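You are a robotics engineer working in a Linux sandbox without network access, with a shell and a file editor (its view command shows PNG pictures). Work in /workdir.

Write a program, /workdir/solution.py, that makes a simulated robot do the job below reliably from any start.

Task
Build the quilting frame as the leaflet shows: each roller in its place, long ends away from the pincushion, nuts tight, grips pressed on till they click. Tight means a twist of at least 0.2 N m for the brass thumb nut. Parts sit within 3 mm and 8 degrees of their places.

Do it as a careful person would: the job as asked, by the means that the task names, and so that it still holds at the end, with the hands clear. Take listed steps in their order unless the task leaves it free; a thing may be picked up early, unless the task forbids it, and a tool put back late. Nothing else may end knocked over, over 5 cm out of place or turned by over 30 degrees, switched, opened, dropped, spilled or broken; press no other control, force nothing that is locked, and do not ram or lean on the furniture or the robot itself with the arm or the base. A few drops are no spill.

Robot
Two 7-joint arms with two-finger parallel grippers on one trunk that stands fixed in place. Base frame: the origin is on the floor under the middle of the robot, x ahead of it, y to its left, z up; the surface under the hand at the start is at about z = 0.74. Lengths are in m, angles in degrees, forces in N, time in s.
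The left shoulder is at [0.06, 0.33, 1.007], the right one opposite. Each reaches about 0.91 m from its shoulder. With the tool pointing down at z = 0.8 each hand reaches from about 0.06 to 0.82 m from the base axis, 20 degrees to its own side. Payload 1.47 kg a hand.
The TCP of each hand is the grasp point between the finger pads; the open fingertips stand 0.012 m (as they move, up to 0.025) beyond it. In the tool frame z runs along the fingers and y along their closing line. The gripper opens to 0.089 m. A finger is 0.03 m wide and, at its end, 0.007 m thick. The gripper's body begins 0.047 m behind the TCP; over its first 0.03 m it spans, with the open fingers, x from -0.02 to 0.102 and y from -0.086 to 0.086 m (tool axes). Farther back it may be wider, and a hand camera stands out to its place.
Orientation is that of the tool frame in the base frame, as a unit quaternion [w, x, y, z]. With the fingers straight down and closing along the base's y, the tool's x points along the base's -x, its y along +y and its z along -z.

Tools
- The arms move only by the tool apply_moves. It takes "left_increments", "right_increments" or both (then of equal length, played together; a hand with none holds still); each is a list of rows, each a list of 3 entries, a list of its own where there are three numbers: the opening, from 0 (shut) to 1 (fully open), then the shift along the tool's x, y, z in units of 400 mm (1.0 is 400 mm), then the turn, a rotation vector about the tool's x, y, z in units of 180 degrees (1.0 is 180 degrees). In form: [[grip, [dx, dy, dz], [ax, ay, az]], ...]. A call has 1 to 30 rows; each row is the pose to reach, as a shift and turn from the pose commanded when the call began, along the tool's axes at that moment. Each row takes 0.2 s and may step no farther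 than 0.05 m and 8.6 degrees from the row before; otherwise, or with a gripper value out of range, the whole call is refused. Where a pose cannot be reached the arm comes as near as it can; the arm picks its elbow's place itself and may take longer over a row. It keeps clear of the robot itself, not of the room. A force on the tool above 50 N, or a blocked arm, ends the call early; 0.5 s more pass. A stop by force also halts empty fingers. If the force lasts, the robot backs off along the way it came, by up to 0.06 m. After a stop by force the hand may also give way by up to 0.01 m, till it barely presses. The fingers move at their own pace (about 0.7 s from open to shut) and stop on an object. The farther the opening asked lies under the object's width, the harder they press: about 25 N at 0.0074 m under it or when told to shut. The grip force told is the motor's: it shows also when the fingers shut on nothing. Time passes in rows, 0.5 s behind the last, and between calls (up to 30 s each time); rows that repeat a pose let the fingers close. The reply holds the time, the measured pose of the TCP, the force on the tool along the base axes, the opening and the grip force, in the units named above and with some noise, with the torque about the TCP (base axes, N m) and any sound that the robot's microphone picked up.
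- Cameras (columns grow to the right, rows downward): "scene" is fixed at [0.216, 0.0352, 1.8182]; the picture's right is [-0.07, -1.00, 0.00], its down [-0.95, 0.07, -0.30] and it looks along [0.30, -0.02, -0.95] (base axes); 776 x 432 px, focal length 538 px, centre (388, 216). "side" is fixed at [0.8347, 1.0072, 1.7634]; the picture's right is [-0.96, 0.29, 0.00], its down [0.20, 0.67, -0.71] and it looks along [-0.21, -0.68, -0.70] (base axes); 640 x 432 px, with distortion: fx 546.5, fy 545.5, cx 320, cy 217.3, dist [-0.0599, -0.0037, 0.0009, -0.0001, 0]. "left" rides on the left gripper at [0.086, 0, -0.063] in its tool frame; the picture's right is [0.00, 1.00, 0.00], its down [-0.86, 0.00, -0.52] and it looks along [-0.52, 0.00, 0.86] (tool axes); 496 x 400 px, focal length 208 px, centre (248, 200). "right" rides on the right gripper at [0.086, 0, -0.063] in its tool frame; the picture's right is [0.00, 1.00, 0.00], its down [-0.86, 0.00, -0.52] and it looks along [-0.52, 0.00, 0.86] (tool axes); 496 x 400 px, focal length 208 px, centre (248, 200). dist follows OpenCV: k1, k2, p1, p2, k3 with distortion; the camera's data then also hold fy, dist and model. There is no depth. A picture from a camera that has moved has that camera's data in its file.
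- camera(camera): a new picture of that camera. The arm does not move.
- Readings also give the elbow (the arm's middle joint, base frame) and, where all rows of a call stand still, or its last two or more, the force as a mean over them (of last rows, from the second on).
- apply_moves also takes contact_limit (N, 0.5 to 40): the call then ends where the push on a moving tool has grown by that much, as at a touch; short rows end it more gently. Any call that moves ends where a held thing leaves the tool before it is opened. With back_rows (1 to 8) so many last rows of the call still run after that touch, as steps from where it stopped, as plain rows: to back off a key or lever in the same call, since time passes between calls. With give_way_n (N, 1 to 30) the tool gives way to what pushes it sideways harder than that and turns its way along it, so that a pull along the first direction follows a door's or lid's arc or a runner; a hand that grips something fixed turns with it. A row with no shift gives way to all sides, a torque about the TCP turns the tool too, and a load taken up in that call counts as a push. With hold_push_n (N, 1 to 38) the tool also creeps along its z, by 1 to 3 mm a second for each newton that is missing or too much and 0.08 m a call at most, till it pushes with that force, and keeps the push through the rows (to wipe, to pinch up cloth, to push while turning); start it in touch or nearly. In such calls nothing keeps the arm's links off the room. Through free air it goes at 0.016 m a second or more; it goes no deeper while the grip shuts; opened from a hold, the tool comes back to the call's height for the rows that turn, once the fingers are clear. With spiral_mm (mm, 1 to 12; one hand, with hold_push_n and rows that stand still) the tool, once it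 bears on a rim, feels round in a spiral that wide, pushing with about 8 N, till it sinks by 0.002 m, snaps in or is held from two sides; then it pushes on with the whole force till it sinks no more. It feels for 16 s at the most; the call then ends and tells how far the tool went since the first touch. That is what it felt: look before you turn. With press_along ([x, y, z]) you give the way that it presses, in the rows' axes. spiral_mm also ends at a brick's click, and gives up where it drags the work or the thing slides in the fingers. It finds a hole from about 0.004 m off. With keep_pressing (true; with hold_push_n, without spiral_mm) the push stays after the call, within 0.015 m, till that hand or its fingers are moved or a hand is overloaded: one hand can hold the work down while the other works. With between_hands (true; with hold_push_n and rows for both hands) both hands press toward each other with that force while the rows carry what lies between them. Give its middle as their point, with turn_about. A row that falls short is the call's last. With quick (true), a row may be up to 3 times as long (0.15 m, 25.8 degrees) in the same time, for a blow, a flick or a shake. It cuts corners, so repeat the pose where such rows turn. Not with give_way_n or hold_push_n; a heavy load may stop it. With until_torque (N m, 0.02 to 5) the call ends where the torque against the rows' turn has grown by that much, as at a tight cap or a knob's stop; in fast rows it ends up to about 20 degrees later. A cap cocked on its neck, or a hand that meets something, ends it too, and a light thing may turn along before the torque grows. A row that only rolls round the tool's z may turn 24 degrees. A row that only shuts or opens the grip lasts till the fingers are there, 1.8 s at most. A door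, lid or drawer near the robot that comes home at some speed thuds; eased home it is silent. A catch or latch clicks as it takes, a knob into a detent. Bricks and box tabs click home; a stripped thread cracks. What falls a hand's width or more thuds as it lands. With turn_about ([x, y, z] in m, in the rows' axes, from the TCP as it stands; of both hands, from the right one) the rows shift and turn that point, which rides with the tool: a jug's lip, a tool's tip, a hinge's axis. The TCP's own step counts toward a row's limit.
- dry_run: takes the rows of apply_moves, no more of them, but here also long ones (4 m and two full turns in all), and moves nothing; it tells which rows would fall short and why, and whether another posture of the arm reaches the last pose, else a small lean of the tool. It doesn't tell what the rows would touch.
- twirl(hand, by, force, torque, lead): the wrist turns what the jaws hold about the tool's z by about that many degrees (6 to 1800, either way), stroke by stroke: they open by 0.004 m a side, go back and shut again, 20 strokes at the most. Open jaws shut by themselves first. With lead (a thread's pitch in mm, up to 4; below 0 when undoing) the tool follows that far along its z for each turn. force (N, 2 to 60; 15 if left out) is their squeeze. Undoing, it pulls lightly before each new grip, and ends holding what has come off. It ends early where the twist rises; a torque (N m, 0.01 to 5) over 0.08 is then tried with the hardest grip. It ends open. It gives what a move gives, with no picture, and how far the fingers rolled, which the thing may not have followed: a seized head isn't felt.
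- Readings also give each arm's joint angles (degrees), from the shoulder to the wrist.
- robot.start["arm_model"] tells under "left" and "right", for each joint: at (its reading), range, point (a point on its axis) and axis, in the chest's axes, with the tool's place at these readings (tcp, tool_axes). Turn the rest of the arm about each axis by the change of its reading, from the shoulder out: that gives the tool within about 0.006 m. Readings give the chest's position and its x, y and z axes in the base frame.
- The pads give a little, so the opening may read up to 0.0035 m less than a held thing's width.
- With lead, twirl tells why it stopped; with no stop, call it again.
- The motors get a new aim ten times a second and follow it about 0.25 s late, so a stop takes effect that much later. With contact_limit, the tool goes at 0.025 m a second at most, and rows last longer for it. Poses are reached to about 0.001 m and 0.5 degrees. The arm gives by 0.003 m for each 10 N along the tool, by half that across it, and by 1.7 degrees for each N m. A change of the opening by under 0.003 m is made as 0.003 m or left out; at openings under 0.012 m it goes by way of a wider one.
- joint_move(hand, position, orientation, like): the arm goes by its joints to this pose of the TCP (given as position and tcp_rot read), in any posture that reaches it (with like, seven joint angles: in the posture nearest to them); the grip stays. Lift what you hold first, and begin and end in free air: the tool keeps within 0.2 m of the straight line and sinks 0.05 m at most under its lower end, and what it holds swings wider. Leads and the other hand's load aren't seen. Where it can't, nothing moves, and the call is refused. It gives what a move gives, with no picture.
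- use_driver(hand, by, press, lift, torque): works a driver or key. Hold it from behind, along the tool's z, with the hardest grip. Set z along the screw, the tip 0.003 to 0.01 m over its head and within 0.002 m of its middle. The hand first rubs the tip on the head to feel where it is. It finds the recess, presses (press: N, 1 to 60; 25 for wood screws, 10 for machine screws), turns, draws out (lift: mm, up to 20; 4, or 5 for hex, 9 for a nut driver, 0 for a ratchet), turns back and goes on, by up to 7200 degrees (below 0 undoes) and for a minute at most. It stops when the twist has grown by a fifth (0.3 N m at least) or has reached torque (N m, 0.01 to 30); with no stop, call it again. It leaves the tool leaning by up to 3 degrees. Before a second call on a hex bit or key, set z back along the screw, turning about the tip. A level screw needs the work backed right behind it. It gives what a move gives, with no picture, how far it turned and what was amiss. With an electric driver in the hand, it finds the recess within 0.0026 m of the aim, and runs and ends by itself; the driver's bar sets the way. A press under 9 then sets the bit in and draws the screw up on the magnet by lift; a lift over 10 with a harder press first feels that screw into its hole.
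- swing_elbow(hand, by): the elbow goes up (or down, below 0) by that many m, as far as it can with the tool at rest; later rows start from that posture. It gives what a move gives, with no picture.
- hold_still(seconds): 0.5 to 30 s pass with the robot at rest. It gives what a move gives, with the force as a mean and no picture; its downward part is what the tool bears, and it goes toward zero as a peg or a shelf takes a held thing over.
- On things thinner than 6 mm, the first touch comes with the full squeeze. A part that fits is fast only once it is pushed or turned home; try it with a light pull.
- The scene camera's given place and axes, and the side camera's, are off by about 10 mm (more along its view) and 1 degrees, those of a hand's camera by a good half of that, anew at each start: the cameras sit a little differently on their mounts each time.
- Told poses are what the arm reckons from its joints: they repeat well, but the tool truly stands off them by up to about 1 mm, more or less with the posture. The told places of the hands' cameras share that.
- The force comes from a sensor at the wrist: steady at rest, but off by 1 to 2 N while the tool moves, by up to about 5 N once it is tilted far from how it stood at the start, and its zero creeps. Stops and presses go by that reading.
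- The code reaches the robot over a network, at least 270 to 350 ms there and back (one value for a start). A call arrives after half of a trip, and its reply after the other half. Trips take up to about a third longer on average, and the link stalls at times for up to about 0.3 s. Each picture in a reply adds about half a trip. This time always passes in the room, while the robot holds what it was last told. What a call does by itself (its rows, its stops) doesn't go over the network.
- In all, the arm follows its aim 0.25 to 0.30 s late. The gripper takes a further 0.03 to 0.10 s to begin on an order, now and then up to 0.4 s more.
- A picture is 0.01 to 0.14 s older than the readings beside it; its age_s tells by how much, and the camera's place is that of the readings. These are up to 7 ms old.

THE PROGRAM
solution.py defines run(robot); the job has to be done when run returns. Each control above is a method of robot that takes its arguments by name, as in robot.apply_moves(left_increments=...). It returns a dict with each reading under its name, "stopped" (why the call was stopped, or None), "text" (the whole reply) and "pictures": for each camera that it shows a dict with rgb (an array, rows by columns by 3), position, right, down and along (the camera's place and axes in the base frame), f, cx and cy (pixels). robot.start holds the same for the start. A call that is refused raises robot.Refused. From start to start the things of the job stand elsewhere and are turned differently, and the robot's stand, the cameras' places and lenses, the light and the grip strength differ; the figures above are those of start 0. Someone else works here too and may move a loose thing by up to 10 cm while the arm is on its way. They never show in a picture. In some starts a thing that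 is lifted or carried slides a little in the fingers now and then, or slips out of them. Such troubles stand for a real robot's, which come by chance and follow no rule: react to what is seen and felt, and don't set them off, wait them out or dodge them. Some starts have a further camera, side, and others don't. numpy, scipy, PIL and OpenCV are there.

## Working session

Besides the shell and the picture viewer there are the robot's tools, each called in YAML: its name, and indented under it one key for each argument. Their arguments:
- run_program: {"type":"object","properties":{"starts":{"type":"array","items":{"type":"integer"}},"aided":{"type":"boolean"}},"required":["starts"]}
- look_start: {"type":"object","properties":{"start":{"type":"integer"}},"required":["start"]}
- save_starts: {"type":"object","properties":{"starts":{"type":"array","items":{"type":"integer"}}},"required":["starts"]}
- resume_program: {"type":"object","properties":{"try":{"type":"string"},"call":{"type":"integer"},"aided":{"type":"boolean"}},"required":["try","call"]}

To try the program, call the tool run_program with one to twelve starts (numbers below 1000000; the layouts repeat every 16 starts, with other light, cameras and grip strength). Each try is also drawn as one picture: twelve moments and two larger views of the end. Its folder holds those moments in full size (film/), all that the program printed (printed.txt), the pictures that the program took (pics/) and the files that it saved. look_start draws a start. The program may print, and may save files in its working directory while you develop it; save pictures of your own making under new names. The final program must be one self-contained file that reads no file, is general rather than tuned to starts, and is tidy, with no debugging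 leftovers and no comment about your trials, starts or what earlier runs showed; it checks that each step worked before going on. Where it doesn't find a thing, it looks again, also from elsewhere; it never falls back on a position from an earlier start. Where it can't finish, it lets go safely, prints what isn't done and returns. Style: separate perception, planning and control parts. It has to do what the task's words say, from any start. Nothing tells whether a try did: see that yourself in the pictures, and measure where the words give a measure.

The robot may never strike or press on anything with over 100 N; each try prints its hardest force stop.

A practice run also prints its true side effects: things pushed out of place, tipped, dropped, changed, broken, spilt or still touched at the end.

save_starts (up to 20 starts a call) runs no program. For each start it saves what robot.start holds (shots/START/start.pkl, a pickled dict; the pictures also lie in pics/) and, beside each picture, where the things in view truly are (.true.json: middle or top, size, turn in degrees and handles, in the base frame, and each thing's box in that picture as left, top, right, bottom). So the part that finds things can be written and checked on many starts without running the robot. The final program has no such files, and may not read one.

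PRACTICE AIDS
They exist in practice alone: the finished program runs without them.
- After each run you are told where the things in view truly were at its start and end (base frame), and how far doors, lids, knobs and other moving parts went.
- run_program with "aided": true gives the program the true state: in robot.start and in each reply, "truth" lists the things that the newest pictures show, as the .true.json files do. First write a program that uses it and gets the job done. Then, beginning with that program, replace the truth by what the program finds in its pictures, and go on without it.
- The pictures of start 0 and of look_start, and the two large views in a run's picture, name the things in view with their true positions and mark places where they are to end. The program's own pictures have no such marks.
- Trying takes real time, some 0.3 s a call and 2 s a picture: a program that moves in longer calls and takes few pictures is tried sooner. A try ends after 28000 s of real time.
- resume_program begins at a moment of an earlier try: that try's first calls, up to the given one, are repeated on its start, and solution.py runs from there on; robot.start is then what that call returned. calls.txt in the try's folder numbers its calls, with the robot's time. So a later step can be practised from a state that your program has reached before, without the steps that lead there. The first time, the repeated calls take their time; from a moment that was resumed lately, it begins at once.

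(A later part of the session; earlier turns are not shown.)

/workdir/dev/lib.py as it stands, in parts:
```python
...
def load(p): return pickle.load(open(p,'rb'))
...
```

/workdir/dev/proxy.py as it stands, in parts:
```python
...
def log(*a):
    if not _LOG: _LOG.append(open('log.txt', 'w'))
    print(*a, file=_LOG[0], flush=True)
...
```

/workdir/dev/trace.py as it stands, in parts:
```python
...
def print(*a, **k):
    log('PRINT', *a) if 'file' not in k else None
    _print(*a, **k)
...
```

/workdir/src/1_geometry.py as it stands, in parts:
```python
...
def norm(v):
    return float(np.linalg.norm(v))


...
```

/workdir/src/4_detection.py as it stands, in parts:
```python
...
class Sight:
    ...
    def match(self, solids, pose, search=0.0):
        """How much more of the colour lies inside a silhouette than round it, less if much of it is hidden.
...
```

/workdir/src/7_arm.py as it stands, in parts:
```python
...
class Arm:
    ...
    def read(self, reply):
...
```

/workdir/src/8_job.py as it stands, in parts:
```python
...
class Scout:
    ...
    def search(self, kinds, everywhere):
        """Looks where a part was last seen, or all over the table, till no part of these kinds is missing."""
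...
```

run_program:
  starts: [700008,700013,700030,227,228,229,230,233,235,236,239,240]
  aided: true

```text
start 700008: the program ran to its end; ended at 1955 s after 919 calls; force stops 0; side effects: none; picture: runs/035_start700008/film.png
truly, at the start (base frame, m): quilting frame base middle [0.557, 0.038, 0.807], turned -90.0 degrees; round leg middle [0.311, 0.247, 0.75], turned 95.0 degrees; round leg middle [0.417, 0.123, 0.766], turned -90.0 degrees; round leg middle [0.404, 0.048, 0.766], turned 106.0 degrees; round leg middle [0.42, -0.212, 0.766], turned 26.0 degrees; notched cheek middle [0.547, -0.197, 0.763], turned -90.0 degrees; top bar middle [0.616, -0.307, 0.752], turned 91.0 degrees; notched cheek middle [0.547, -0.25, 0.763], turned -90.0 degrees; top bar middle [0.547, -0.356, 0.752], turned -90.0 degrees; cloth roller middle [0.517, 0.329, 0.767], turned 90.0 degrees; cloth roller middle [0.517, 0.269, 0.767], turned 90.0 degrees; cloth roller middle [0.517, 0.389, 0.767], turned 90.0 degrees; pincushion middle [0.482, -0.302, 0.765], turned 24.0 degrees; brass thumb nut middle [0.351, 0.1, 0.753], turned 153.0 degrees; brass thumb nut middle [0.318, 0.16, 0.747], turned 110.0 degrees; brass thumb nut middle [0.428, 0.184, 0.753], turned 174.0 degrees
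truly, at the end (base frame, m): quilting frame base middle [0.559, 0.05, 0.807], turned -89.0 degrees; round leg middle [0.636, 0.131, 0.786], turned 112.0 degrees; round leg middle [0.48, 0.129, 0.786], turned -67.0 degrees; round leg middle [0.483, -0.09, 0.786], turned 58.0 degrees; round leg middle [0.639, -0.089, 0.786], turned 66.0 degrees; notched cheek middle [0.559, 0.131, 0.823], turned -89.0 degrees; top bar middle [0.558, 0.13, 0.846], turned 91.0 degrees; notched cheek middle [0.561, -0.089, 0.823], turned -89.0 degrees; top bar middle [0.561, -0.091, 0.846], turned -89.0 degrees; cloth roller middle [0.514, 0.012, 0.833], turned 0.0 degrees; cloth roller middle [0.56, 0.013, 0.833], turned 0.0 degrees; cloth roller middle [0.606, 0.013, 0.833], turned 1.0 degrees; pincushion middle [0.558, 0.181, 0.785], turned -8.0 degrees; brass thumb nut middle [0.483, -0.091, 0.859], turned 154.0 degrees; brass thumb nut middle [0.636, 0.131, 0.859], turned -24.0 degrees; brass thumb nut middle [0.48, 0.129, 0.859], turned -171.0 degrees
Setback: the blue roller lies the wrong way round.
Setback: the grip does not go on.
The frame is built.

start 700013: the program ran to its end; ended at 1971 s after 887 calls; force stops 0; side effects: none; picture: runs/035_start700013/film.png
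truly, at the start (base frame, m): quilting frame base middle [0.668, 0.074, 0.807], turned -88.0 degrees; round leg middle [0.435, 0.183, 0.766], turned -51.0 degrees; round leg middle [0.457, -0.14, 0.766], turned 66.0 degrees; round leg middle [0.639, -0.157, 0.766], turned -36.0 degrees; round leg middle [0.464, 0.038, 0.766], turned 1.0 degrees; notched cheek middle [0.647, -0.197, 0.763], turned -90.0 degrees; top bar middle [0.647, -0.303, 0.752], turned -90.0 degrees; notched cheek middle [0.647, -0.25, 0.763], turned -90.0 degrees; top bar middle [0.673, -0.44, 0.746], turned -107.0 degrees; cloth roller middle [0.617, 0.329, 0.767], turned 90.0 degrees; cloth roller middle [0.617, 0.269, 0.767], turned 90.0 degrees; cloth roller middle [0.617, 0.389, 0.767], turned 90.0 degrees; pincushion middle [0.501, -0.259, 0.765], turned 164.0 degrees; brass thumb nut middle [0.426, 0.255, 0.751], turned 58.0 degrees; brass thumb nut middle [0.423, 0.134, 0.748], turned 81.0 degrees; brass thumb nut middle [0.423, 0.034, 0.748], turned 1.0 degrees
truly, at the end (base frame, m): quilting frame base middle [0.67, 0.085, 0.807], turned -87.0 degrees; round leg middle [0.743, 0.17, 0.786], turned 96.0 degrees; round leg middle [0.756, -0.05, 0.786], turned -38.0 degrees; round leg middle [0.6, -0.059, 0.786], turned -108.0 degrees; round leg middle [0.587, 0.16, 0.786], turned 23.0 degrees; notched cheek middle [0.665, 0.166, 0.823], turned -87.0 degrees; top bar middle [0.665, 0.165, 0.846], turned -87.0 degrees; notched cheek middle [0.677, -0.054, 0.823], turned -87.0 degrees; top bar middle [0.678, -0.055, 0.846], turned -87.0 degrees; cloth roller middle [0.625, 0.045, 0.833], turned 3.0 degrees; cloth roller middle [0.672, 0.049, 0.833], turned 3.0 degrees; cloth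 roller middle [0.717, 0.051, 0.833], turned 3.0 degrees; pincushion middle [0.661, 0.214, 0.785], turned 137.0 degrees; brass thumb nut middle [0.587, 0.16, 0.859], turned -69.0 degrees; brass thumb nut middle [0.743, 0.17, 0.859], turned 135.0 degrees; brass thumb nut middle [0.6, -0.059, 0.859], turned 35.0 degrees
Setback: the green roller lies the wrong way round.
The frame is built.

start 700030: the program ran to its end; ended at 2182 s after 1007 calls; force stops 0; side effects: none; picture: runs/035_start700030/film.png
truly, at the start (base frame, m): quilting frame base middle [0.657, 0.138, 0.807], turned -90.0 degrees; round leg middle [0.413, 0.016, 0.76], turned -75.0 degrees; round leg middle [0.439, 0.339, 0.766], turned 86.0 degrees; round leg middle [0.512, -0.128, 0.766], turned -16.0 degrees; round leg middle [0.502, 0.147, 0.766], turned 125.0 degrees; notched cheek middle [0.647, -0.097, 0.763], turned -90.0 degrees; top bar middle [0.647, -0.203, 0.752], turned -90.0 degrees; notched cheek middle [0.647, -0.15, 0.763], turned -90.0 degrees; top bar middle [0.647, -0.256, 0.752], turned -90.0 degrees; cloth roller middle [0.617, 0.429, 0.767], turned 90.0 degrees; cloth roller middle [0.617, 0.369, 0.767], turned 90.0 degrees; cloth roller middle [0.617, 0.489, 0.767], turned 90.0 degrees; pincushion middle [0.517, 0.048, 0.765], turned 82.0 degrees; brass thumb nut middle [0.416, 0.228, 0.747], turned 93.0 degrees; brass thumb nut middle [0.532, 0.193, 0.753], turned 8.0 degrees; brass thumb nut middle [0.413, 0.274, 0.747], turned 158.0 degrees
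truly, at the end (base frame, m): quilting frame base middle [0.658, 0.15, 0.807], turned -89.0 degrees; round leg middle [0.582, 0.009, 0.786], turned -71.0 degrees; round leg middle [0.735, 0.231, 0.786], turned 141.0 degrees; round leg middle [0.738, 0.01, 0.786], turned -134.0 degrees; round leg middle [0.579, 0.228, 0.786], turned 134.0 degrees; notched cheek middle [0.656, 0.23, 0.823], turned -89.0 degrees; top bar middle [0.658, 0.23, 0.846], turned -89.0 degrees; notched cheek middle [0.659, 0.009, 0.823], turned -89.0 degrees; top bar middle [0.659, 0.009, 0.846], turned -89.0 degrees; cloth roller middle [0.612, 0.111, 0.833], turned 0.0 degrees; cloth roller middle [0.658, 0.111, 0.833], turned 0.0 degrees; cloth roller middle [0.704, 0.112, 0.833], turned 1.0 degrees; pincushion middle [0.657, 0.28, 0.785], turned -8.0 degrees; brass thumb nut middle [0.579, 0.229, 0.859], turned 51.0 degrees; brass thumb nut middle [0.582, 0.009, 0.859], turned 75.0 degrees; brass thumb nut middle [0.735, 0.231, 0.859], turned 104.0 degrees
Setback: the white roller lies the wrong way round.
Setback: a white roller is not where it was.
Setback: a white roller is not where it was.
Setback: a white roller is not where it was.
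Setback: a white roller is not where it was.
Setback: the left arm fell short.
Setback: the left arm fell short.
Setback: the fingertips did not find a white roller.
Setback: the white roller lies the wrong way round.
Setback: a white roller is not where it was.
Setback: the white roller does not go on.
Setback: the white roller does not go on.
Setback: the white roller has to be taken anew.
The frame is built.

start 227: the program ran to its end; ended at 1861 s after 865 calls; force stops 0; side effects: none; picture: runs/035_start227/film.png
truly, at the start (base frame, m): quilting frame base middle [0.657, 0.088, 0.807], turned -90.0 degrees; round leg middle [0.517, 0.233, 0.766], turned -90.0 degrees; round leg middle [0.517, 0.173, 0.766], turned -90.0 degrees; round leg middle [0.517, 0.113, 0.766], turned -90.0 degrees; round leg middle [0.517, 0.053, 0.766], turned -90.0 degrees; notched cheek middle [0.647, -0.147, 0.763], turned -90.0 degrees; top bar middle [0.647, -0.253, 0.752], turned -90.0 degrees; notched cheek middle [0.523, -0.176, 0.763], turned -177.0 degrees; top bar middle [0.602, -0.351, 0.751], turned 116.0 degrees; cloth roller middle [0.617, 0.379, 0.767], turned 90.0 degrees; cloth roller middle [0.617, 0.319, 0.767], turned 90.0 degrees; cloth roller middle [0.617, 0.439, 0.767], turned 90.0 degrees; pincushion middle [0.518, -0.002, 0.765], turned -150.0 degrees; brass thumb nut middle [0.425, 0.355, 0.751], turned 153.0 degrees; brass thumb nut middle [0.418, 0.23, 0.747], turned -66.0 degrees; brass thumb nut middle [0.445, 0.014, 0.753], turned 54.0 degrees
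truly, at the end (base frame, m): quilting frame base middle [0.658, 0.099, 0.807], turned -90.0 degrees; round leg middle [0.736, 0.179, 0.786], turned -127.0 degrees; round leg middle [0.58, 0.179, 0.786], turned -51.0 degrees; round leg middle [0.738, -0.04, 0.786], turned -103.0 degrees; round leg middle [0.582, -0.041, 0.786], turned -123.0 degrees; notched cheek middle [0.658, 0.179, 0.823], turned -90.0 degrees; top bar middle [0.658, 0.18, 0.846], turned -89.0 degrees; notched cheek middle [0.66, -0.04, 0.823], turned 90.0 degrees; top bar middle [0.66, -0.041, 0.846], turned 90.0 degrees; cloth roller middle [0.613, 0.062, 0.833], turned 0.0 degrees; cloth roller middle [0.659, 0.062, 0.833], turned 0.0 degrees; cloth roller middle [0.705, 0.062, 0.833], turned 0.0 degrees; pincushion middle [0.658, 0.229, 0.785], turned 122.0 degrees; brass thumb nut middle [0.58, 0.179, 0.859], turned 29.0 degrees; brass thumb nut middle [0.737, -0.04, 0.859], turned 102.0 degrees; brass thumb nut middle [0.581, -0.041, 0.859], turned 39.0 degrees
Setback: the hand did not close on a leg.
The frame is built.

start 228: the program ran to its end; ended at 1950 s after 871 calls; force stops 0; side effects: none; picture: runs/035_start228/film.png
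truly, at the start (base frame, m): quilting frame base middle [0.707, 0.138, 0.807], turned -90.0 degrees; round leg middle [0.495, 0.233, 0.766], turned 70.0 degrees; round leg middle [0.567, 0.223, 0.766], turned -90.0 degrees; round leg middle [0.554, -0.047, 0.766], turned -103.0 degrees; round leg middle [0.563, 0.074, 0.766], turned -94.0 degrees; notched cheek middle [0.697, -0.097, 0.763], turned -90.0 degrees; top bar middle [0.697, -0.203, 0.752], turned -90.0 degrees; notched cheek middle [0.697, -0.15, 0.763], turned -90.0 degrees; top bar middle [0.626, -0.295, 0.752], turned -53.0 degrees; cloth roller middle [0.667, 0.429, 0.767], turned 90.0 degrees; cloth roller middle [0.667, 0.369, 0.767], turned 90.0 degrees; cloth roller middle [0.667, 0.489, 0.767], turned 90.0 degrees; pincushion middle [0.564, 0.003, 0.765], turned -90.0 degrees; brass thumb nut middle [0.473, 0.283, 0.748], turned 84.0 degrees; brass thumb nut middle [0.529, 0.285, 0.753], turned 172.0 degrees; brass thumb nut middle [0.472, 0.363, 0.75], turned 81.0 degrees
truly, at the end (base frame, m): quilting frame base middle [0.708, 0.15, 0.807], turned -91.0 degrees; round leg middle [0.631, 0.231, 0.786], turned 100.0 degrees; round leg middle [0.787, 0.229, 0.786], turned -112.0 degrees; round leg middle [0.784, 0.009, 0.786], turned -1.0 degrees; round leg middle [0.628, 0.011, 0.786], turned -111.0 degrees; notched cheek middle [0.709, 0.231, 0.823], turned -91.0 degrees; top bar middle [0.706, 0.011, 0.846], turned -90.0 degrees; notched cheek middle [0.707, 0.011, 0.823], turned -90.0 degrees; top bar middle [0.708, 0.23, 0.846], turned -90.0 degrees; cloth roller middle [0.661, 0.113, 0.833], turned -1.0 degrees; cloth roller middle [0.708, 0.113, 0.833], turned -1.0 degrees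; cloth roller middle [0.753, 0.112, 0.833], turned -1.0 degrees; pincushion middle [0.711, 0.28, 0.785], turned 167.0 degrees; brass thumb nut middle [0.631, 0.231, 0.859], turned 41.0 degrees; brass thumb nut middle [0.787, 0.229, 0.859], turned -80.0 degrees; brass thumb nut middle [0.628, 0.011, 0.859], turned -72.0 degrees
Setback: a cheek is not where it was.
The frame is built.

start 229: the program ran to its end; ended at 1702 s after 783 calls; force stops 0; side effects: none; picture: runs/035_start229/film.png
truly, at the start (base frame, m): quilting frame base middle [0.557, 0.088, 0.807], turned -90.0 degrees; round leg middle [0.313, 0.175, 0.76], turned 16.0 degrees; round leg middle [0.315, -0.094, 0.76], turned 163.0 degrees; round leg middle [0.428, 0.082, 0.766], turned -145.0 degrees; round leg middle [0.367, -0.033, 0.766], turned 28.0 degrees; notched cheek middle [0.503, -0.11, 0.763], turned 85.0 degrees; top bar middle [0.547, -0.253, 0.752], turned -90.0 degrees; notched cheek middle [0.507, -0.186, 0.763], turned -107.0 degrees; top bar middle [0.547, -0.306, 0.752], turned -90.0 degrees; cloth roller middle [0.517, 0.379, 0.767], turned 90.0 degrees; cloth roller middle [0.517, 0.319, 0.767], turned 90.0 degrees; cloth roller middle [0.517, 0.439, 0.767], turned 90.0 degrees; pincushion middle [0.414, -0.047, 0.765], turned -90.0 degrees; brass thumb nut middle [0.316, 0.276, 0.753], turned -89.0 degrees; brass thumb nut middle [0.377, 0.218, 0.753], turned 165.0 degrees; brass thumb nut middle [0.314, 0.115, 0.747], turned 68.0 degrees
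truly, at the end (base frame, m): quilting frame base middle [0.558, 0.1, 0.807], turned -89.0 degrees; round leg middle [0.479, 0.178, 0.786], turned -12.0 degrees; round leg middle [0.484, -0.041, 0.786], turned -159.0 degrees; round leg middle [0.635, 0.182, 0.786], turned -171.0 degrees; round leg middle [0.64, -0.038, 0.786], turned 122.0 degrees; notched cheek middle [0.557, 0.18, 0.823], turned -89.0 degrees; top bar middle [0.557, 0.181, 0.846], turned -89.0 degrees; notched cheek middle [0.562, -0.04, 0.823], turned -89.0 degrees; top bar middle [0.562, -0.04, 0.846], turned -89.0 degrees; cloth roller middle [0.514, 0.062, 0.833], turned 1.0 degrees; cloth roller middle [0.559, 0.062, 0.833], turned 1.0 degrees; cloth roller middle [0.605, 0.063, 0.833], turned 1.0 degrees; pincushion middle [0.555, 0.229, 0.785], turned 148.0 degrees; brass thumb nut middle [0.635, 0.182, 0.859], turned 173.0 degrees; brass thumb nut middle [0.479, 0.179, 0.859], turned 158.0 degrees; brass thumb nut middle [0.483, -0.041, 0.859], turned 151.0 degrees
Setback: the hand did not close on a leg.
Setback: the pincushion binds.
The frame is built.

start 230: the program ran to its end; ended at 1168 s after 563 calls; force stops 0; side effects: qf nut1 on the floor; picture: runs/035_start230/film.png
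truly, at the start (base frame, m): quilting frame base middle [0.557, 0.138, 0.807], turned -90.0 degrees; round leg middle [0.417, 0.283, 0.766], turned -90.0 degrees; round leg middle [0.419, 0.24, 0.766], turned -154.0 degrees; round leg middle [0.404, 0.144, 0.766], turned -47.0 degrees; round leg middle [0.411, 0.094, 0.766], turned 0.0 degrees; notched cheek middle [0.575, -0.097, 0.763], turned 99.0 degrees; top bar middle [0.547, -0.203, 0.752], turned -90.0 degrees; notched cheek middle [0.547, -0.15, 0.763], turned -90.0 degrees; top bar middle [0.472, -0.295, 0.752], turned -131.0 degrees; cloth roller middle [0.517, 0.429, 0.767], turned 90.0 degrees; cloth roller middle [0.517, 0.369, 0.767], turned 90.0 degrees; cloth roller middle [0.517, 0.489, 0.767], turned 90.0 degrees; pincushion middle [0.407, -0.033, 0.765], turned -15.0 degrees; brass thumb nut middle [0.341, 0.327, 0.753], turned -46.0 degrees; brass thumb nut middle [0.362, 0.193, 0.753], turned 147.0 degrees; brass thumb nut middle [0.34, 0.398, 0.753], turned 56.0 degrees
truly, at the end (base frame, m): quilting frame base middle [0.557, 0.138, 0.807], turned -90.0 degrees; round leg middle [0.479, 0.218, 0.786], turned 134.0 degrees; round leg middle [0.635, 0.219, 0.786], turned -38.0 degrees; round leg middle [0.479, -0.001, 0.786], turned -89.0 degrees; round leg middle [0.636, -0.001, 0.786], turned 23.0 degrees; notched cheek middle [0.557, 0.219, 0.823], turned -90.0 degrees; top bar middle [0.556, 0.218, 0.846], turned -90.0 degrees; notched cheek middle [0.557, -0.001, 0.823], turned -90.0 degrees; top bar middle [0.557, -0.001, 0.846], turned -90.0 degrees; cloth roller middle [0.512, 0.101, 0.833], turned 0.0 degrees; cloth roller middle [0.558, 0.101, 0.833], turned 0.0 degrees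; cloth roller middle [0.603, 0.101, 0.833], turned 0.0 degrees; pincushion middle [0.407, -0.033, 0.765], turned -15.0 degrees; brass thumb nut middle [0.479, 0.218, 0.865], turned -76.0 degrees; brass thumb nut middle [0.295, -0.422, 0.007], turned 146.0 degrees; brass thumb nut middle [0.635, 0.219, 0.865], turned -75.0 degrees
Setback: the nut slipped out of the right hand.
Setback: no nut can be taken.
Setback: no nut can be taken.
Setback: no nut can be taken.
Setback: no nut can be taken.
Setback: no nut can be taken.
Not done: a nut is not on, a grip is not on, a grip is not on, a grip is not on, a pincushion is not on, a nut is not tight, a nut is not tight, a nut is not tight, a nut is not tight.

start 233: the program ran to its end; ended at 1681 s after 780 calls; force stops 0; side effects: none; picture: runs/035_start233/film.png
truly, at the start (base frame, m): quilting frame base middle [0.657, 0.088, 0.807], turned -90.0 degrees; round leg middle [0.443, 0.184, 0.766], turned 105.0 degrees; round leg middle [0.511, 0.143, 0.766], turned -70.0 degrees; round leg middle [0.576, -0.187, 0.766], turned 39.0 degrees; round leg middle [0.515, 0.038, 0.766], turned -102.0 degrees; notched cheek middle [0.647, -0.147, 0.763], turned -90.0 degrees; top bar middle [0.647, -0.253, 0.752], turned -90.0 degrees; notched cheek middle [0.509, -0.186, 0.763], turned 175.0 degrees; top bar middle [0.604, -0.33, 0.752], turned 74.0 degrees; cloth roller middle [0.617, 0.379, 0.767], turned 90.0 degrees; cloth roller middle [0.617, 0.319, 0.767], turned 90.0 degrees; cloth roller middle [0.617, 0.439, 0.767], turned 90.0 degrees; pincushion middle [0.504, -0.012, 0.765], turned 17.0 degrees; brass thumb nut middle [0.424, 0.296, 0.748], turned 16.0 degrees; brass thumb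 nut middle [0.417, -0.06, 0.747], turned -1.0 degrees; brass thumb nut middle [0.462, 0.113, 0.753], turned 90.0 degrees
truly, at the end (base frame, m): quilting frame base middle [0.659, 0.097, 0.807], turned -89.0 degrees; round leg middle [0.58, 0.175, 0.786], turned 102.0 degrees; round leg middle [0.736, 0.179, 0.786], turned 167.0 degrees; round leg middle [0.583, -0.044, 0.786], turned -33.0 degrees; round leg middle [0.739, -0.042, 0.786], turned 157.0 degrees; notched cheek middle [0.658, 0.177, 0.823], turned -89.0 degrees; top bar middle [0.657, 0.178, 0.846], turned -89.0 degrees; notched cheek middle [0.66, -0.043, 0.823], turned 91.0 degrees; top bar middle [0.661, -0.043, 0.846], turned -89.0 degrees; cloth roller middle [0.614, 0.059, 0.833], turned 0.0 degrees; cloth roller middle [0.66, 0.059, 0.833], turned 0.0 degrees; cloth roller middle [0.705, 0.06, 0.833], turned 1.0 degrees; pincushion middle [0.658, 0.227, 0.785], turned 168.0 degrees; brass thumb nut middle [0.583, -0.044, 0.859], turned -56.0 degrees; brass thumb nut middle [0.739, -0.042, 0.859], turned -177.0 degrees; brass thumb nut middle [0.736, 0.178, 0.859], turned 49.0 degrees
The frame is built.

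start 235: the program ran to its end; ended at 1620 s after 781 calls; force stops 0; side effects: none; picture: runs/035_start235/film.png
truly, at the start (base frame, m): quilting frame base middle [0.557, 0.038, 0.807], turned -90.0 degrees; round leg middle [0.338, 0.226, 0.766], turned -45.0 degrees; round leg middle [0.312, 0.101, 0.76], turned -129.0 degrees; round leg middle [0.417, 0.063, 0.766], turned -90.0 degrees; round leg middle [0.407, -0.089, 0.766], turned 108.0 degrees; notched cheek middle [0.574, -0.181, 0.763], turned 99.0 degrees; top bar middle [0.547, -0.303, 0.752], turned -90.0 degrees; notched cheek middle [0.547, -0.25, 0.763], turned -90.0 degrees; top bar middle [0.547, -0.356, 0.752], turned -90.0 degrees; cloth roller middle [0.517, 0.329, 0.767], turned 90.0 degrees; cloth roller middle [0.517, 0.269, 0.767], turned 90.0 degrees; cloth roller middle [0.517, 0.389, 0.767], turned 90.0 degrees; pincushion middle [0.411, -0.239, 0.765], turned -115.0 degrees; brass thumb nut middle [0.379, 0.102, 0.753], turned -77.0 degrees; brass thumb nut middle [0.412, 0.188, 0.753], turned -68.0 degrees; brass thumb nut middle [0.313, -0.152, 0.747], turned 179.0 degrees
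truly, at the end (base frame, m): quilting frame base middle [0.558, 0.05, 0.807], turned -90.0 degrees; round leg middle [0.479, 0.129, 0.786], turned -141.0 degrees; round leg middle [0.635, 0.13, 0.786], turned -163.0 degrees; round leg middle [0.481, -0.091, 0.786], turned -91.0 degrees; round leg middle [0.637, -0.09, 0.786], turned 141.0 degrees; notched cheek middle [0.558, 0.13, 0.823], turned 90.0 degrees; top bar middle [0.558, 0.129, 0.846], turned -90.0 degrees; notched cheek middle [0.559, -0.09, 0.823], turned -90.0 degrees; top bar middle [0.559, -0.09, 0.846], turned -90.0 degrees; cloth roller middle [0.513, 0.012, 0.833], turned 0.0 degrees; cloth roller middle [0.559, 0.012, 0.833], turned 0.0 degrees; cloth roller middle [0.604, 0.012, 0.833], turned 0.0 degrees; pincushion middle [0.557, 0.18, 0.785], turned 35.0 degrees; brass thumb nut middle [0.48, 0.129, 0.859], turned -104.0 degrees; brass thumb nut middle [0.636, 0.13, 0.859], turned -81.0 degrees; brass thumb nut middle [0.481, -0.091, 0.859], turned 76.0 degrees
Setback: a leg is not where it was.
The frame is built.

start 236: the program ran to its end; ended at 1796 s after 842 calls; force stops 0; side effects: none; picture: runs/035_start236/film.png
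truly, at the start (base frame, m): quilting frame base middle [0.557, 0.138, 0.807], turned -90.0 degrees; round leg middle [0.417, 0.283, 0.766], turned -90.0 degrees; round leg middle [0.348, 0.098, 0.766], turned 92.0 degrees; round leg middle [0.413, 0.063, 0.766], turned -135.0 degrees; round leg middle [0.43, 0.168, 0.766], turned -178.0 degrees; notched cheek middle [0.53, -0.216, 0.763], turned 79.0 degrees; top bar middle [0.506, -0.057, 0.752], turned 88.0 degrees; notched cheek middle [0.609, -0.129, 0.763], turned -81.0 degrees; top bar middle [0.499, -0.289, 0.752], turned 98.0 degrees; cloth roller middle [0.517, 0.429, 0.767], turned 90.0 degrees; cloth roller middle [0.517, 0.369, 0.767], turned 90.0 degrees; cloth roller middle [0.517, 0.489, 0.767], turned 90.0 degrees; pincushion middle [0.414, 0.003, 0.765], turned -90.0 degrees; brass thumb nut middle [0.314, 0.306, 0.747], turned -79.0 degrees; brass thumb nut middle [0.38, 0.279, 0.753], turned 84.0 degrees; brass thumb nut middle [0.322, 0.372, 0.748], turned -143.0 degrees
truly, at the end (base frame, m): quilting frame base middle [0.562, 0.15, 0.807], turned -88.0 degrees; round leg middle [0.482, 0.228, 0.786], turned -82.0 degrees; round leg middle [0.488, 0.008, 0.786], turned 75.0 degrees; round leg middle [0.643, 0.012, 0.786], turned -130.0 degrees; round leg middle [0.638, 0.232, 0.786], turned 120.0 degrees; notched cheek middle [0.566, 0.01, 0.823], turned 91.0 degrees; top bar middle [0.561, 0.229, 0.846], turned -89.0 degrees; notched cheek middle [0.559, 0.23, 0.823], turned 92.0 degrees; top bar middle [0.566, 0.01, 0.846], turned 91.0 degrees; cloth roller middle [0.516, 0.111, 0.833], turned 2.0 degrees; cloth roller middle [0.563, 0.112, 0.833], turned 2.0 degrees; cloth roller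 middle [0.608, 0.114, 0.833], turned 2.0 degrees; pincushion middle [0.559, 0.28, 0.785], turned 32.0 degrees; brass thumb nut middle [0.638, 0.232, 0.859], turned 169.0 degrees; brass thumb nut middle [0.488, 0.008, 0.859], turned -45.0 degrees; brass thumb nut middle [0.482, 0.228, 0.859], turned 103.0 degrees
The frame is built.

start 239: the program ran to its end; ended at 1808 s after 847 calls; force stops 0; side effects: none; picture: runs/035_start239/film.png
truly, at the start (base frame, m): quilting frame base middle [0.607, 0.138, 0.807], turned -90.0 degrees; round leg middle [0.385, 0.331, 0.766], turned -16.0 degrees; round leg middle [0.467, 0.223, 0.766], turned -90.0 degrees; round leg middle [0.467, 0.163, 0.766], turned -90.0 degrees; round leg middle [0.461, -0.212, 0.766], turned -41.0 degrees; notched cheek middle [0.597, -0.097, 0.763], turned -90.0 degrees; top bar middle [0.597, -0.203, 0.752], turned -90.0 degrees; notched cheek middle [0.597, -0.15, 0.763], turned -90.0 degrees; top bar middle [0.547, -0.297, 0.751], turned 113.0 degrees; cloth roller middle [0.567, 0.429, 0.767], turned 90.0 degrees; cloth roller middle [0.567, 0.369, 0.767], turned 90.0 degrees; cloth roller middle [0.567, 0.489, 0.767], turned 90.0 degrees; pincushion middle [0.474, -0.008, 0.765], turned -1.0 degrees; brass thumb nut middle [0.412, 0.283, 0.753], turned 90.0 degrees; brass thumb nut middle [0.39, 0.382, 0.753], turned 70.0 degrees; brass thumb nut middle [0.401, 0.238, 0.753], turned -48.0 degrees
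truly, at the end (base frame, m): quilting frame base middle [0.611, 0.153, 0.807], turned -89.0 degrees; round leg middle [0.688, 0.235, 0.786], turned -93.0 degrees; round leg middle [0.531, 0.232, 0.786], turned -162.0 degrees; round leg middle [0.536, 0.012, 0.786], turned -134.0 degrees; round leg middle [0.693, 0.015, 0.786], turned -16.0 degrees; notched cheek middle [0.609, 0.234, 0.823], turned -89.0 degrees; top bar middle [0.609, 0.233, 0.846], turned -89.0 degrees; notched cheek middle [0.614, 0.014, 0.823], turned -89.0 degrees; top bar middle [0.614, 0.013, 0.846], turned 91.0 degrees; cloth roller middle [0.565, 0.115, 0.833], turned 1.0 degrees; cloth roller middle [0.611, 0.116, 0.833], turned 1.0 degrees; cloth roller middle [0.657, 0.118, 0.833], turned 2.0 degrees; pincushion middle [0.609, 0.284, 0.785], turned -101.0 degrees; brass thumb nut middle [0.687, 0.235, 0.859], turned -69.0 degrees; brass thumb nut middle [0.692, 0.015, 0.859], turned -45.0 degrees; brass thumb nut middle [0.536, 0.012, 0.859], turned 174.0 degrees
Setback: a leg is not where it was.
Setback: a nut lies otherwise than it seemed.
The frame is built.

start 240: the program ran to its end; ended at 1747 s after 824 calls; force stops 0; side effects: none; picture: runs/035_start240/film.png
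truly, at the start (base frame, m): quilting frame base middle [0.606, 0.162, 0.807], turned -86.0 degrees; round leg middle [0.389, 0.389, 0.766], turned 14.0 degrees; round leg middle [0.391, 0.171, 0.766], turned -88.0 degrees; round leg middle [0.439, -0.094, 0.766], turned 164.0 degrees; round leg middle [0.473, 0.035, 0.766], turned -101.0 degrees; notched cheek middle [0.597, -0.097, 0.763], turned -90.0 degrees; top bar middle [0.597, -0.203, 0.752], turned -90.0 degrees; notched cheek middle [0.597, -0.15, 0.763], turned -90.0 degrees; top bar middle [0.575, -0.264, 0.752], turned -82.0 degrees; cloth roller middle [0.567, 0.429, 0.767], turned 90.0 degrees; cloth roller middle [0.567, 0.369, 0.767], turned 90.0 degrees; cloth roller middle [0.567, 0.489, 0.767], turned 90.0 degrees; pincushion middle [0.426, -0.231, 0.765], turned 162.0 degrees; brass thumb nut middle [0.413, 0.241, 0.753], turned -61.0 degrees; brass thumb nut middle [0.367, 0.212, 0.747], turned -13.0 degrees; brass thumb nut middle [0.365, -0.079, 0.747], turned -87.0 degrees
truly, at the end (base frame, m): quilting frame base middle [0.61, 0.175, 0.807], turned -83.0 degrees; round leg middle [0.523, 0.245, 0.786], turned 9.0 degrees; round leg middle [0.678, 0.264, 0.786], turned -2.0 degrees; round leg middle [0.548, 0.027, 0.786], turned 178.0 degrees; round leg middle [0.703, 0.045, 0.786], turned -123.0 degrees; notched cheek middle [0.6, 0.254, 0.823], turned -83.0 degrees; top bar middle [0.601, 0.255, 0.846], turned -83.0 degrees; notched cheek middle [0.626, 0.036, 0.823], turned -83.0 degrees; top bar middle [0.626, 0.036, 0.846], turned -83.0 degrees; cloth roller middle [0.567, 0.132, 0.833], turned 7.0 degrees; cloth roller middle [0.614, 0.137, 0.833], turned 7.0 degrees;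 cloth roller middle [0.659, 0.143, 0.833], turned 7.0 degrees; pincushion middle [0.595, 0.303, 0.785], turned -7.0 degrees; brass thumb nut middle [0.678, 0.263, 0.859], turned 178.0 degrees; brass thumb nut middle [0.523, 0.245, 0.859], turned -125.0 degrees; brass thumb nut middle [0.548, 0.027, 0.859], turned -150.0 degrees
Setback: the leg binds.
Setback: the pincushion slipped out of the left hand.
The frame is built.
```

```bash
cd /workdir; n=$(grep -n "PRINT Setback: the nut slipped" runs/035_start230/log.txt | cut -d: -f1); sed -n "$((n-22)),$((n+22))p" runs/035_start230/log.txt | cut -c1-230; python3 dev/strokes.py 035 | head -8; grep -h "slipped" runs/0{21,26,28,31,35}_*/log.txt | sed 's/out of.*//' | sort | uniq -c
```

```text
 FELT offset(tool) [-1.2, -0.0, 0.0] n=277 
  #278 t=556.8 apply l 3 {'contact_limit': 4} p=[558.9, -2.0, 872.3] o=20.2 g=28.0 F=[-0.1, 0.0, 0.6] T=[-0.04, -0.07, 0.01] STOP stopped in row 3 (left hand): the force on the tool changed by as much as was asked; the commanded p
  #279 t=558.5 apply l 2  p=[558.4, -1.7, 872.2] o=25.9 g=0.0 F=[-0.3, 0.5, -0.1] T=[-0.09, -0.07, 0.01]   
  #280 t=560.6 apply l 6  p=[558.0, -1.6, 902.2] o=25.9 g=0.1 F=[0.2, 0.4, -0.2] T=[-0.08, 0.03, 0.01]   
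  #281 camera left
 HEIGHT bar -0.6 TRUTH-mine [-0.7, 1.3, 0.0] tilt 0 yaw -90.0 
STATE 281
CHOOSE nut [363.3, 191.9, 752.8] tilt0 s0.77 seat[140.0, -78.2] right h60 t-0 c0.7 up0.0 > h-45 t-0 c0.2 up0.0 cpu2.8
  #282 t=565.4 apply l 2  p=[558.0, -1.6, 919.8] o=25.9 g=0.1 F=[-0.1, 0.5, -0.3] T=[-0.09, -0.03, 0.01]   
  #283 t=567.1 apply l 2  p=[557.9, -1.5, 919.5] o=88.9 g=0.0 F=[-0.3, 0.5, -0.2] T=[-0.09, -0.05, 0.01]   
  #284 t=569.8 joint l   p=[329.6, 420.6, 1080.0] o=88.9 g=0.0 F=[-0.2, 1.0, 0.3] T=[-0.13, -0.02, -0.01]   [1, -48, -14, 138, -9, 79, -8]
  #285 t=573.0 joint r   p=[363.2, 192.5, 922.4] o=88.9 g=0.1 F=[0.8, 0.4, 0.3] T=[-0.07, 0.1, 0.01]   [48, 29, 15, 86, -8, 66, 4]
  #286 camera right
  #287 t=576.1 apply r 7  p=[362.4, 191.7, 816.3] o=88.9 g=0.1 F=[0.2, 0.5, 0.4] T=[-0.08, 0.02, 0.0]   
  #288 camera right
  EXAM nut at [363.3, 191.9, 752.8] -> nut [362.3, 192.5, 752.9] tilt0 s0.80 TRUTH-mine [-0.3, 0.5, 0.1] tilt 0 yaw 147.0 
  #289 t=579.5 apply r 3  p=[362.0, 192.4, 816.5] o=41.8 g=0.0 F=[0.6, 0.2, 0.6] T=[-0.04, 0.08, 0.01]   
  #290 t=582.2 apply r 9 {'contact_limit': 4} p=[362.6, 192.7, 772.2] o=41.8 g=0.0 F=[0.7, 0.6, 0.6] T=[-0.1, 0.09, 0.01]   
  #291 t=583.7 apply r 2  p=[362.5, 192.5, 772.0] o=25.9 g=27.9 F=[1.1, 0.1, 0.3] T=[-0.03, 0.15, 0.01]   
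  #292 t=586.6 apply r 9  p=[394.1, 192.0, 921.6] o=25.9 g=28.1 F=[1.0, 0.2, -0.2] T=[-0.04, 0.15, 0.0]   
 TOOK nut [362.3, 192.5, 752.9] tilt0 s0.77 place h105 t-0 c0.2 up0.0 cpu1.6
  #293 t=588.6 joint r   p=[458.7, 76.1, 926.0] o=0.0 g=21.9 F=[2.3, -1.1, 1.4] T=[0.06, 0.22, -0.01] STOP stopped (right hand): the held thing left the tool; the commanded pose is now the measured one  [33, 21, 15, 97, -6, 62, -3
PRINT Setback: the nut slipped out of the right hand.
 LOOK [458.8, 76.2, 746.0]
  #294 t=590.7 apply r 2  p=[456.8, 79.3, 925.8] o=88.9 g=0.0 F=[0.7, -0.1, 0.4] T=[0.01, 0.09, 0.01]  heard: thud, thud 
  #295 t=593.5 joint r   p=[330.3, -260.2, 1080.1] o=88.9 g=0.0 F=[0.3, 0.1, 0.2] T=[-0.02, 0.06, 0.01]   [-43, -63, 32, 137, 32, 91, -22]
  #296 t=596.4 joint l   p=[418.4, 76.0, 897.7] o=88.9 g=0.0 F=[-0.6, 0.4, 1.2] T=[-0.09, 0.03, -0.05]   [15, -12, 24, 149, -41, 22, 76]
  #297 camera left
  EXAM nut at [359.2, 102.8, 753.5] -> None 
  EXAM nut at [485.2, 228.8, 753.5] -> None 
  EXAM nut at [362.2, -170.2, 753.5] -> None 
 LOOK [458.8, 76.2, 746.0]
  #298 t=599.1 apply l 2  p=[418.4, 76.1, 915.3] o=88.9 g=0.0 F=[0.3, 0.6, 1.0] T=[-0.08, 0.11, -0.04]   
  #299 t=601.1 joint l   p=[452.9, 68.5, 907.5] o=88.9 g=0.0 F=[0.7, 1.4, 0.5] T=[-0.22, 0.11, -0.01]   [16, 6, 27, 122, -27, 57, 108]
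  #300 camera left
  EXAM nut at [359.2, 102.8, 753.5] -> None 
  EXAM nut at [338.2, 333.8, 753.5] -> None 
  EXAM nut at [323.2, -92.2, 753.5] -> None 
  EXAM nut at [479.2, -8.2, 753.5] -> None 
STATE 300
CHOOSE nut [363.1, 102.8, 754.0] tilt0 s0.72 seat[140.0, -78.2] right h60 t-0 c0.6 up0.0 > h60 t0 c0.1 up0.0 cpu2.7
  #301 t=606.6 apply l 2  p=[452.5, 68.3, 917.5] o=88.9 g=0.2 F=[0.6, 1.4, 0.2] T=[-0.21, 0.08, -0.01]   
  #302 t=610.2 joint l   p=[329.7, 420.2, 1080.1] o=88.9 g=0.1 F=[0.0, 0.5, 0.1] T=[-0.07, -0.01, 0.0]   [1, -48, -14, 139, -9, 79, -8]
  #303 t=613.2 joint r   p=[363.4, 103.4, 921.7] o=88.9 g=0.1 F=[0.1, 0.5, 0.3] T=[-0.08, 0.01, 0.01]   [41, 14, 16, 108, -4, 59, -2]
  #304 camera right
44 tilts {0: 38, 15: 1, 30: 3, 40: 8}
drift pct [1.  2.3 4.6 6.1] strokes [14. 15. 19. 25.]
035_start228 ('left', 40, 28, -76) [783.  -2.] drift 6.1 Fmean 2.0 Fmax 4.6 25 [(23, 5), (25, 5)] TIGHT TRUTH-mine [-156.3, 3.9, 5.5] tilt
035_start700030 ('left', 40, 44, -92) [734.   0.] drift 5.1 Fmean 2.0 Fmax 4.6 20 [(10, 24), (16, 24), (18, 17), (20, 6)] TIGHT TRUTH-mine [-155.1, 0.3, 5.5] tilt
035_start227 ('right', 30, 92, -52) [734. -49.] drift 3.6 Fmean 3.1 Fmax 5.0 19 [(16, 9), (19, 6)] TIGHT TRUTH-mine [0.0, -1.8, -0.5] tilt 
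035_start700030 ('left', 0, 72, -96) [578. 219.] drift 2.3 Fmean 1.2 Fmax 3.7 17 [(15, 5), (17, 5)] TIGHT TRUTH-mine [0.9, 1.3, -0.5] tilt 0
035_start229 ('left', 0, 40, -128) [478. -52.] drift 2.3 Fmean 1.1 Fmax 3.1 15 [(13, 12), (15, 5)] TIGHT TRUTH-mine [-1.8, 1.5, -0.5] tilt 
035_start235 ('left', 0, 32, -136) [ 476. -102.] drift 2.2 Fmean 2.3 Fmax 3.7 15 [(13, 12), (15, 5)] TIGHT TRUTH-mine [0.9, 0.0, -0.5] tilt 0
      5 PRINT Setback: the bar slipped 
      5 PRINT Setback: the cheek slipped 
      5 PRINT Setback: the grip slipped 
      6 PRINT Setback: the leg slipped 
      9 PRINT Setback: the nut slipped 
      1 PRINT Setback: the pincushion slipped 
```

```bash
cd /workdir; cat > dev/slips.py <<'E'
import glob,re,pickle,numpy as np,sys
for f in sorted(glob.glob('runs/0[123]*_start*/log.txt')):
    if int(f.split('start')[1].split('/')[0])>=800000: continue
    L=open(f).read().split('\n')
    for i,l in enumerate(L):
        m=re.search(r'Setback: the (.*) slipped out of',l)
        if not m: continue
        c=[x for x in L[:i] if x.startswith('  #')]; last=c[-1]; n=int(re.match(r'  #(\d+)',last).group(1))
        p=np.array(eval(re.search(r'p=(\[.*?\])',last).group(1)))/1000
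        k=[j for j,x in enumerate(c) if re.search(r'g=2\d',x) is None and 'camera' not in x and j<len(c)-1][-1]
        def truth(nn,after):
            fs=sorted(glob.glob(f[:-7]+'p[0-9]*.pkl')); fs=[x for x in fs if (int(x.split('/')[-1][1:5])>nn)==after]
            if not fs: return []
            name=m.group(1).split()[-1]
            return [(np.array(t['centre']),t['tilt']) for t in (pickle.load(open(fs[0 if after else -1],'rb')).get('truth') or []) if name in t['name']]
        a,b=truth(n,False),truth(n,True)
        new=[(q,t) for q,t in b if all(np.linalg.norm(q-r)>0.004 for r,_ in a)]
        print(f[5:-8],m.group(1),last.split()[2],'calls since grip',len(c)-1-k-1,p.round(2),[(q.round(2).tolist(),t,round(np.linalg.norm((q-p)[:2]),2)) for q,t in new][:2])
E
python3 dev/slips.py | sed 's/np.float64//g'
```

```text
018_start20 cheek joint calls since grip 8 [0.7  0.   0.94] [([0.72, 0.04, 0.78], 0, (0.04))]
018_start24 grip joint calls since grip 2 [ 0.37 -0.12  0.96] []
018_start27 grip apply calls since grip 1 [ 0.33 -0.23  0.88] []
018_start29 bar apply calls since grip 1 [ 0.67 -0.44  0.86] [([0.65, -0.5, 0.75], 90, (0.07))]
020_start40 cheek apply calls since grip 1 [ 0.55 -0.2   0.93] [([0.55, -0.17, 0.76], 90, (0.03))]
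020_start40 bar apply calls since grip 1 [ 0.55 -0.36  0.88] [([0.55, -0.36, 0.75], 0, (0.01))]
021_start50 leg apply calls since grip 1 [ 0.41 -0.13  0.94] []
021_start50 grip apply calls since grip 1 [0.41 0.02 0.87] []
021_start58 bar apply calls since grip 1 [ 0.57 -0.26  0.86] [([0.57, -0.27, 0.75], 0, (0.01))]
021_start58 bar apply calls since grip 1 [ 0.57 -0.27  0.88] [([0.57, -0.31, 0.75], 180, (0.04))]
021_start59 leg joint calls since grip 2 [0.63 0.11 0.94] [([0.62, 0.11, 0.79], 0, (0.01))]
021_start59 cheek apply calls since grip 1 [ 0.42 -0.01  0.87] []
021_start60 nut apply calls since grip 1 [0.39 0.11 0.83] [([0.37, 0.11, 0.75], 0, (0.02))]
026_start107 grip apply calls since grip 7 [0.6  0.16 0.92] []
026_start132 nut apply calls since grip 1 [0.54 0.36 0.82] [([0.52, 0.36, 0.75], 0, (0.02))]
026_start132 nut apply calls since grip 1 [0.56 0.07 0.92] [([0.59, 0.07, 0.75], 180, (0.04))]
026_start137 nut apply calls since grip 1 [0.49 0.3  0.81] [([0.44, 0.3, 0.75], 0, (0.05))]
026_start157 grip apply calls since grip 1 [ 0.48 -0.07  0.87] []
026_start159 cheek apply calls since grip 1 [ 0.6  -0.15  0.92] [([0.6, -0.18, 0.76], 90, (0.03))]
028_start159 cheek apply calls since grip 1 [ 0.6  -0.15  0.89] []
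028_start159 cheek joint calls since grip 2 [ 0.61 -0.06  0.93] [([0.61, -0.1, 0.76], 0, (0.04))]
028_start159 grip apply calls since grip 1 [ 0.43 -0.03  0.82] []
028_start200 leg joint calls since grip 1 [0.41 0.1  0.89] [([0.42, 0.1, 0.76], 90, (0.01))]
028_start201 cheek apply calls since grip 1 [ 0.65 -0.15  0.88] [([0.65, -0.15, 0.76], 0, (0.0))]
028_start201 bar joint calls since grip 2 [ 0.59 -0.29  0.93] [([0.6, -0.3, 0.75], 0, (0.01))]
028_start204 leg joint calls since grip 2 [0.49 0.18 0.95] [([0.42, 0.16, 0.76], 90, (0.07))]
031_start210 grip joint calls since grip 2 [ 0.42 -0.09  0.93] []
031_start221 nut apply calls since grip 1 [0.49 0.05 0.85] [([0.49, 0.05, 0.75], 0, (0.0))]
031_start222 leg apply calls since grip 8 [0.58 0.22 0.88] [([0.58, 0.22, 0.79], 0, (0.0))]
031_start222 bar apply calls since grip 1 [ 0.65 -0.26  0.9 ] [([0.64, -0.34, 0.75], 0, (0.09))]
031_start222 nut apply calls since grip 1 [0.46 0.27 0.82] []
031_start222 nut apply calls since grip 1 [0.46 0.27 0.8 ] [([0.41, 0.28, 0.75], 90, (0.05))]
031_start222 nut apply calls since grip 1 [0.48 0.28 0.8 ] [([0.47, 0.28, 0.75], 0, (0.01))]
031_start224 leg joint calls since grip 2 [0.65 0.2  0.94] [([0.64, 0.16, 0.79], 0, (0.04))]
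031_start224 bar apply calls since grip 1 [ 0.59 -0.2   0.9 ] []
035_start230 nut joint calls since grip 2 [0.46 0.08 0.93] [([0.3, -0.42, 0.01], 180, (0.52))]
035_start240 pincushion joint calls since grip 2 [ 0.56 -0.08  0.94] [([0.52, -0.14, 0.76], 0, (0.08))]
```

```bash
cd /workdir; f=runs/035_start700030/log.txt; a=$(grep -n "DRILL REVERSE" $f | cut -d: -f1); b=$(grep -n "CHOOSE green" $f | head -1| cut -d: -f1); sed -n "$a,${b}p" $f | grep -v '^  #.*\(camera\|joint\)' | grep -v '^  #.*apply . [0-9]*  p=' | cut -c1-175 | head -150
```

```text
DRILL REVERSE
  ENDS 0.77 h0 z0.766 
  ENDS 0.77 h0 z0.766 
  EXAM white roller at [608.6, 369.8, 766.7] -> white roller [608.5, 369.1, 766.0] tilt0 s0.83 TRUTH-mine [8.5, -0.1, 1.0] tilt 90 yaw 90.0 
  #201 t=399.7 apply l 10 {'contact_limit': 4} p=[608.2, 369.1, 782.8] o=42.1 g=0.0 F=[-0.5, -0.1, -0.1] T=[0.01, -0.07, 0.01]   
 TOOK white roller [608.5, 369.1, 766.0] tilt0 s0.92 place h90 t-0 c2.4 up0.0 
  #205 t=409.2 apply l 7 {'contact_limit': 4} p=[655.7, 108.4, 905.7] o=25.5 g=28.2 F=[-0.1, 0.3, -1.5] T=[-0.03, -0.01, 0.0]   
 HELD shift [-0.3, -0.1, 0.7] turn [ 0.  -0.2 -0.1] 
 AIM [655.9, 108.8, 850.5] base [655.7, 138.7] -89.75 seat-base [0.1, -0.1, -0.0] 
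  #208 t=413.3 apply l 7 {'contact_limit': 4} p=[656.1, 108.9, 885.0] o=25.5 g=28.3 F=[-0.4, 0.5, -1.4] T=[-0.07, -0.06, 0.01]   
 HELD shift [0.0, -0.0, 0.1] turn [-0.  -0.1  0. ] 
 AIM [655.9, 108.9, 850.7] base [655.8, 138.8] -89.75 seat-base [-0.0, -0.1, -0.0] 
  #210 t=415.6 apply l 3 {'contact_limit': 3} p=[656.4, 108.9, 874.9] o=25.5 g=28.4 F=[-0.3, -0.1, -1.4] T=[0.02, -0.05, 0.01]   
  #211 t=419.8 apply l 17 {'contact_limit': 2.5} p=[656.1, 109.1, 851.6] o=25.5 g=28.1 F=[-0.5, 0.3, -1.0] T=[-0.04, -0.09, -0.06]   
 FELT offset(tool) [0.0, 0.0, 0.0] n=211 
  #212 t=420.9 apply l 1 {'contact_limit': 4} p=[656.1, 109.0, 851.3] o=25.5 g=28.4 F=[-0.7, 0.3, -0.8] T=[-0.05, -0.11, -0.06]   
 HEIGHT white roller -1.9 TRUTH-mine [1.1, 14.4, 0.0] tilt 90 yaw -180.0 
 LOOK [655.9, 108.6, 833.0]
  ENDS -1.93 h-90 z0.833 
 LOOK [655.6, 108.1, 833.0]
  ENDS -1.31 h-90 z0.833 
 LOOK [656.4, 108.5, 833.0]
  ENDS -1.63 h-90 z0.833 
PRINT Setback: the white roller lies the wrong way round.
STATE 225
CHOOSE green roller [608.6, 429.7, 766.8] tilt0 s0.81 seat[30.0, -46.0] left h0 t0 c0.5 up0.0 > h-90 t0 c7.2 up0.0 
```

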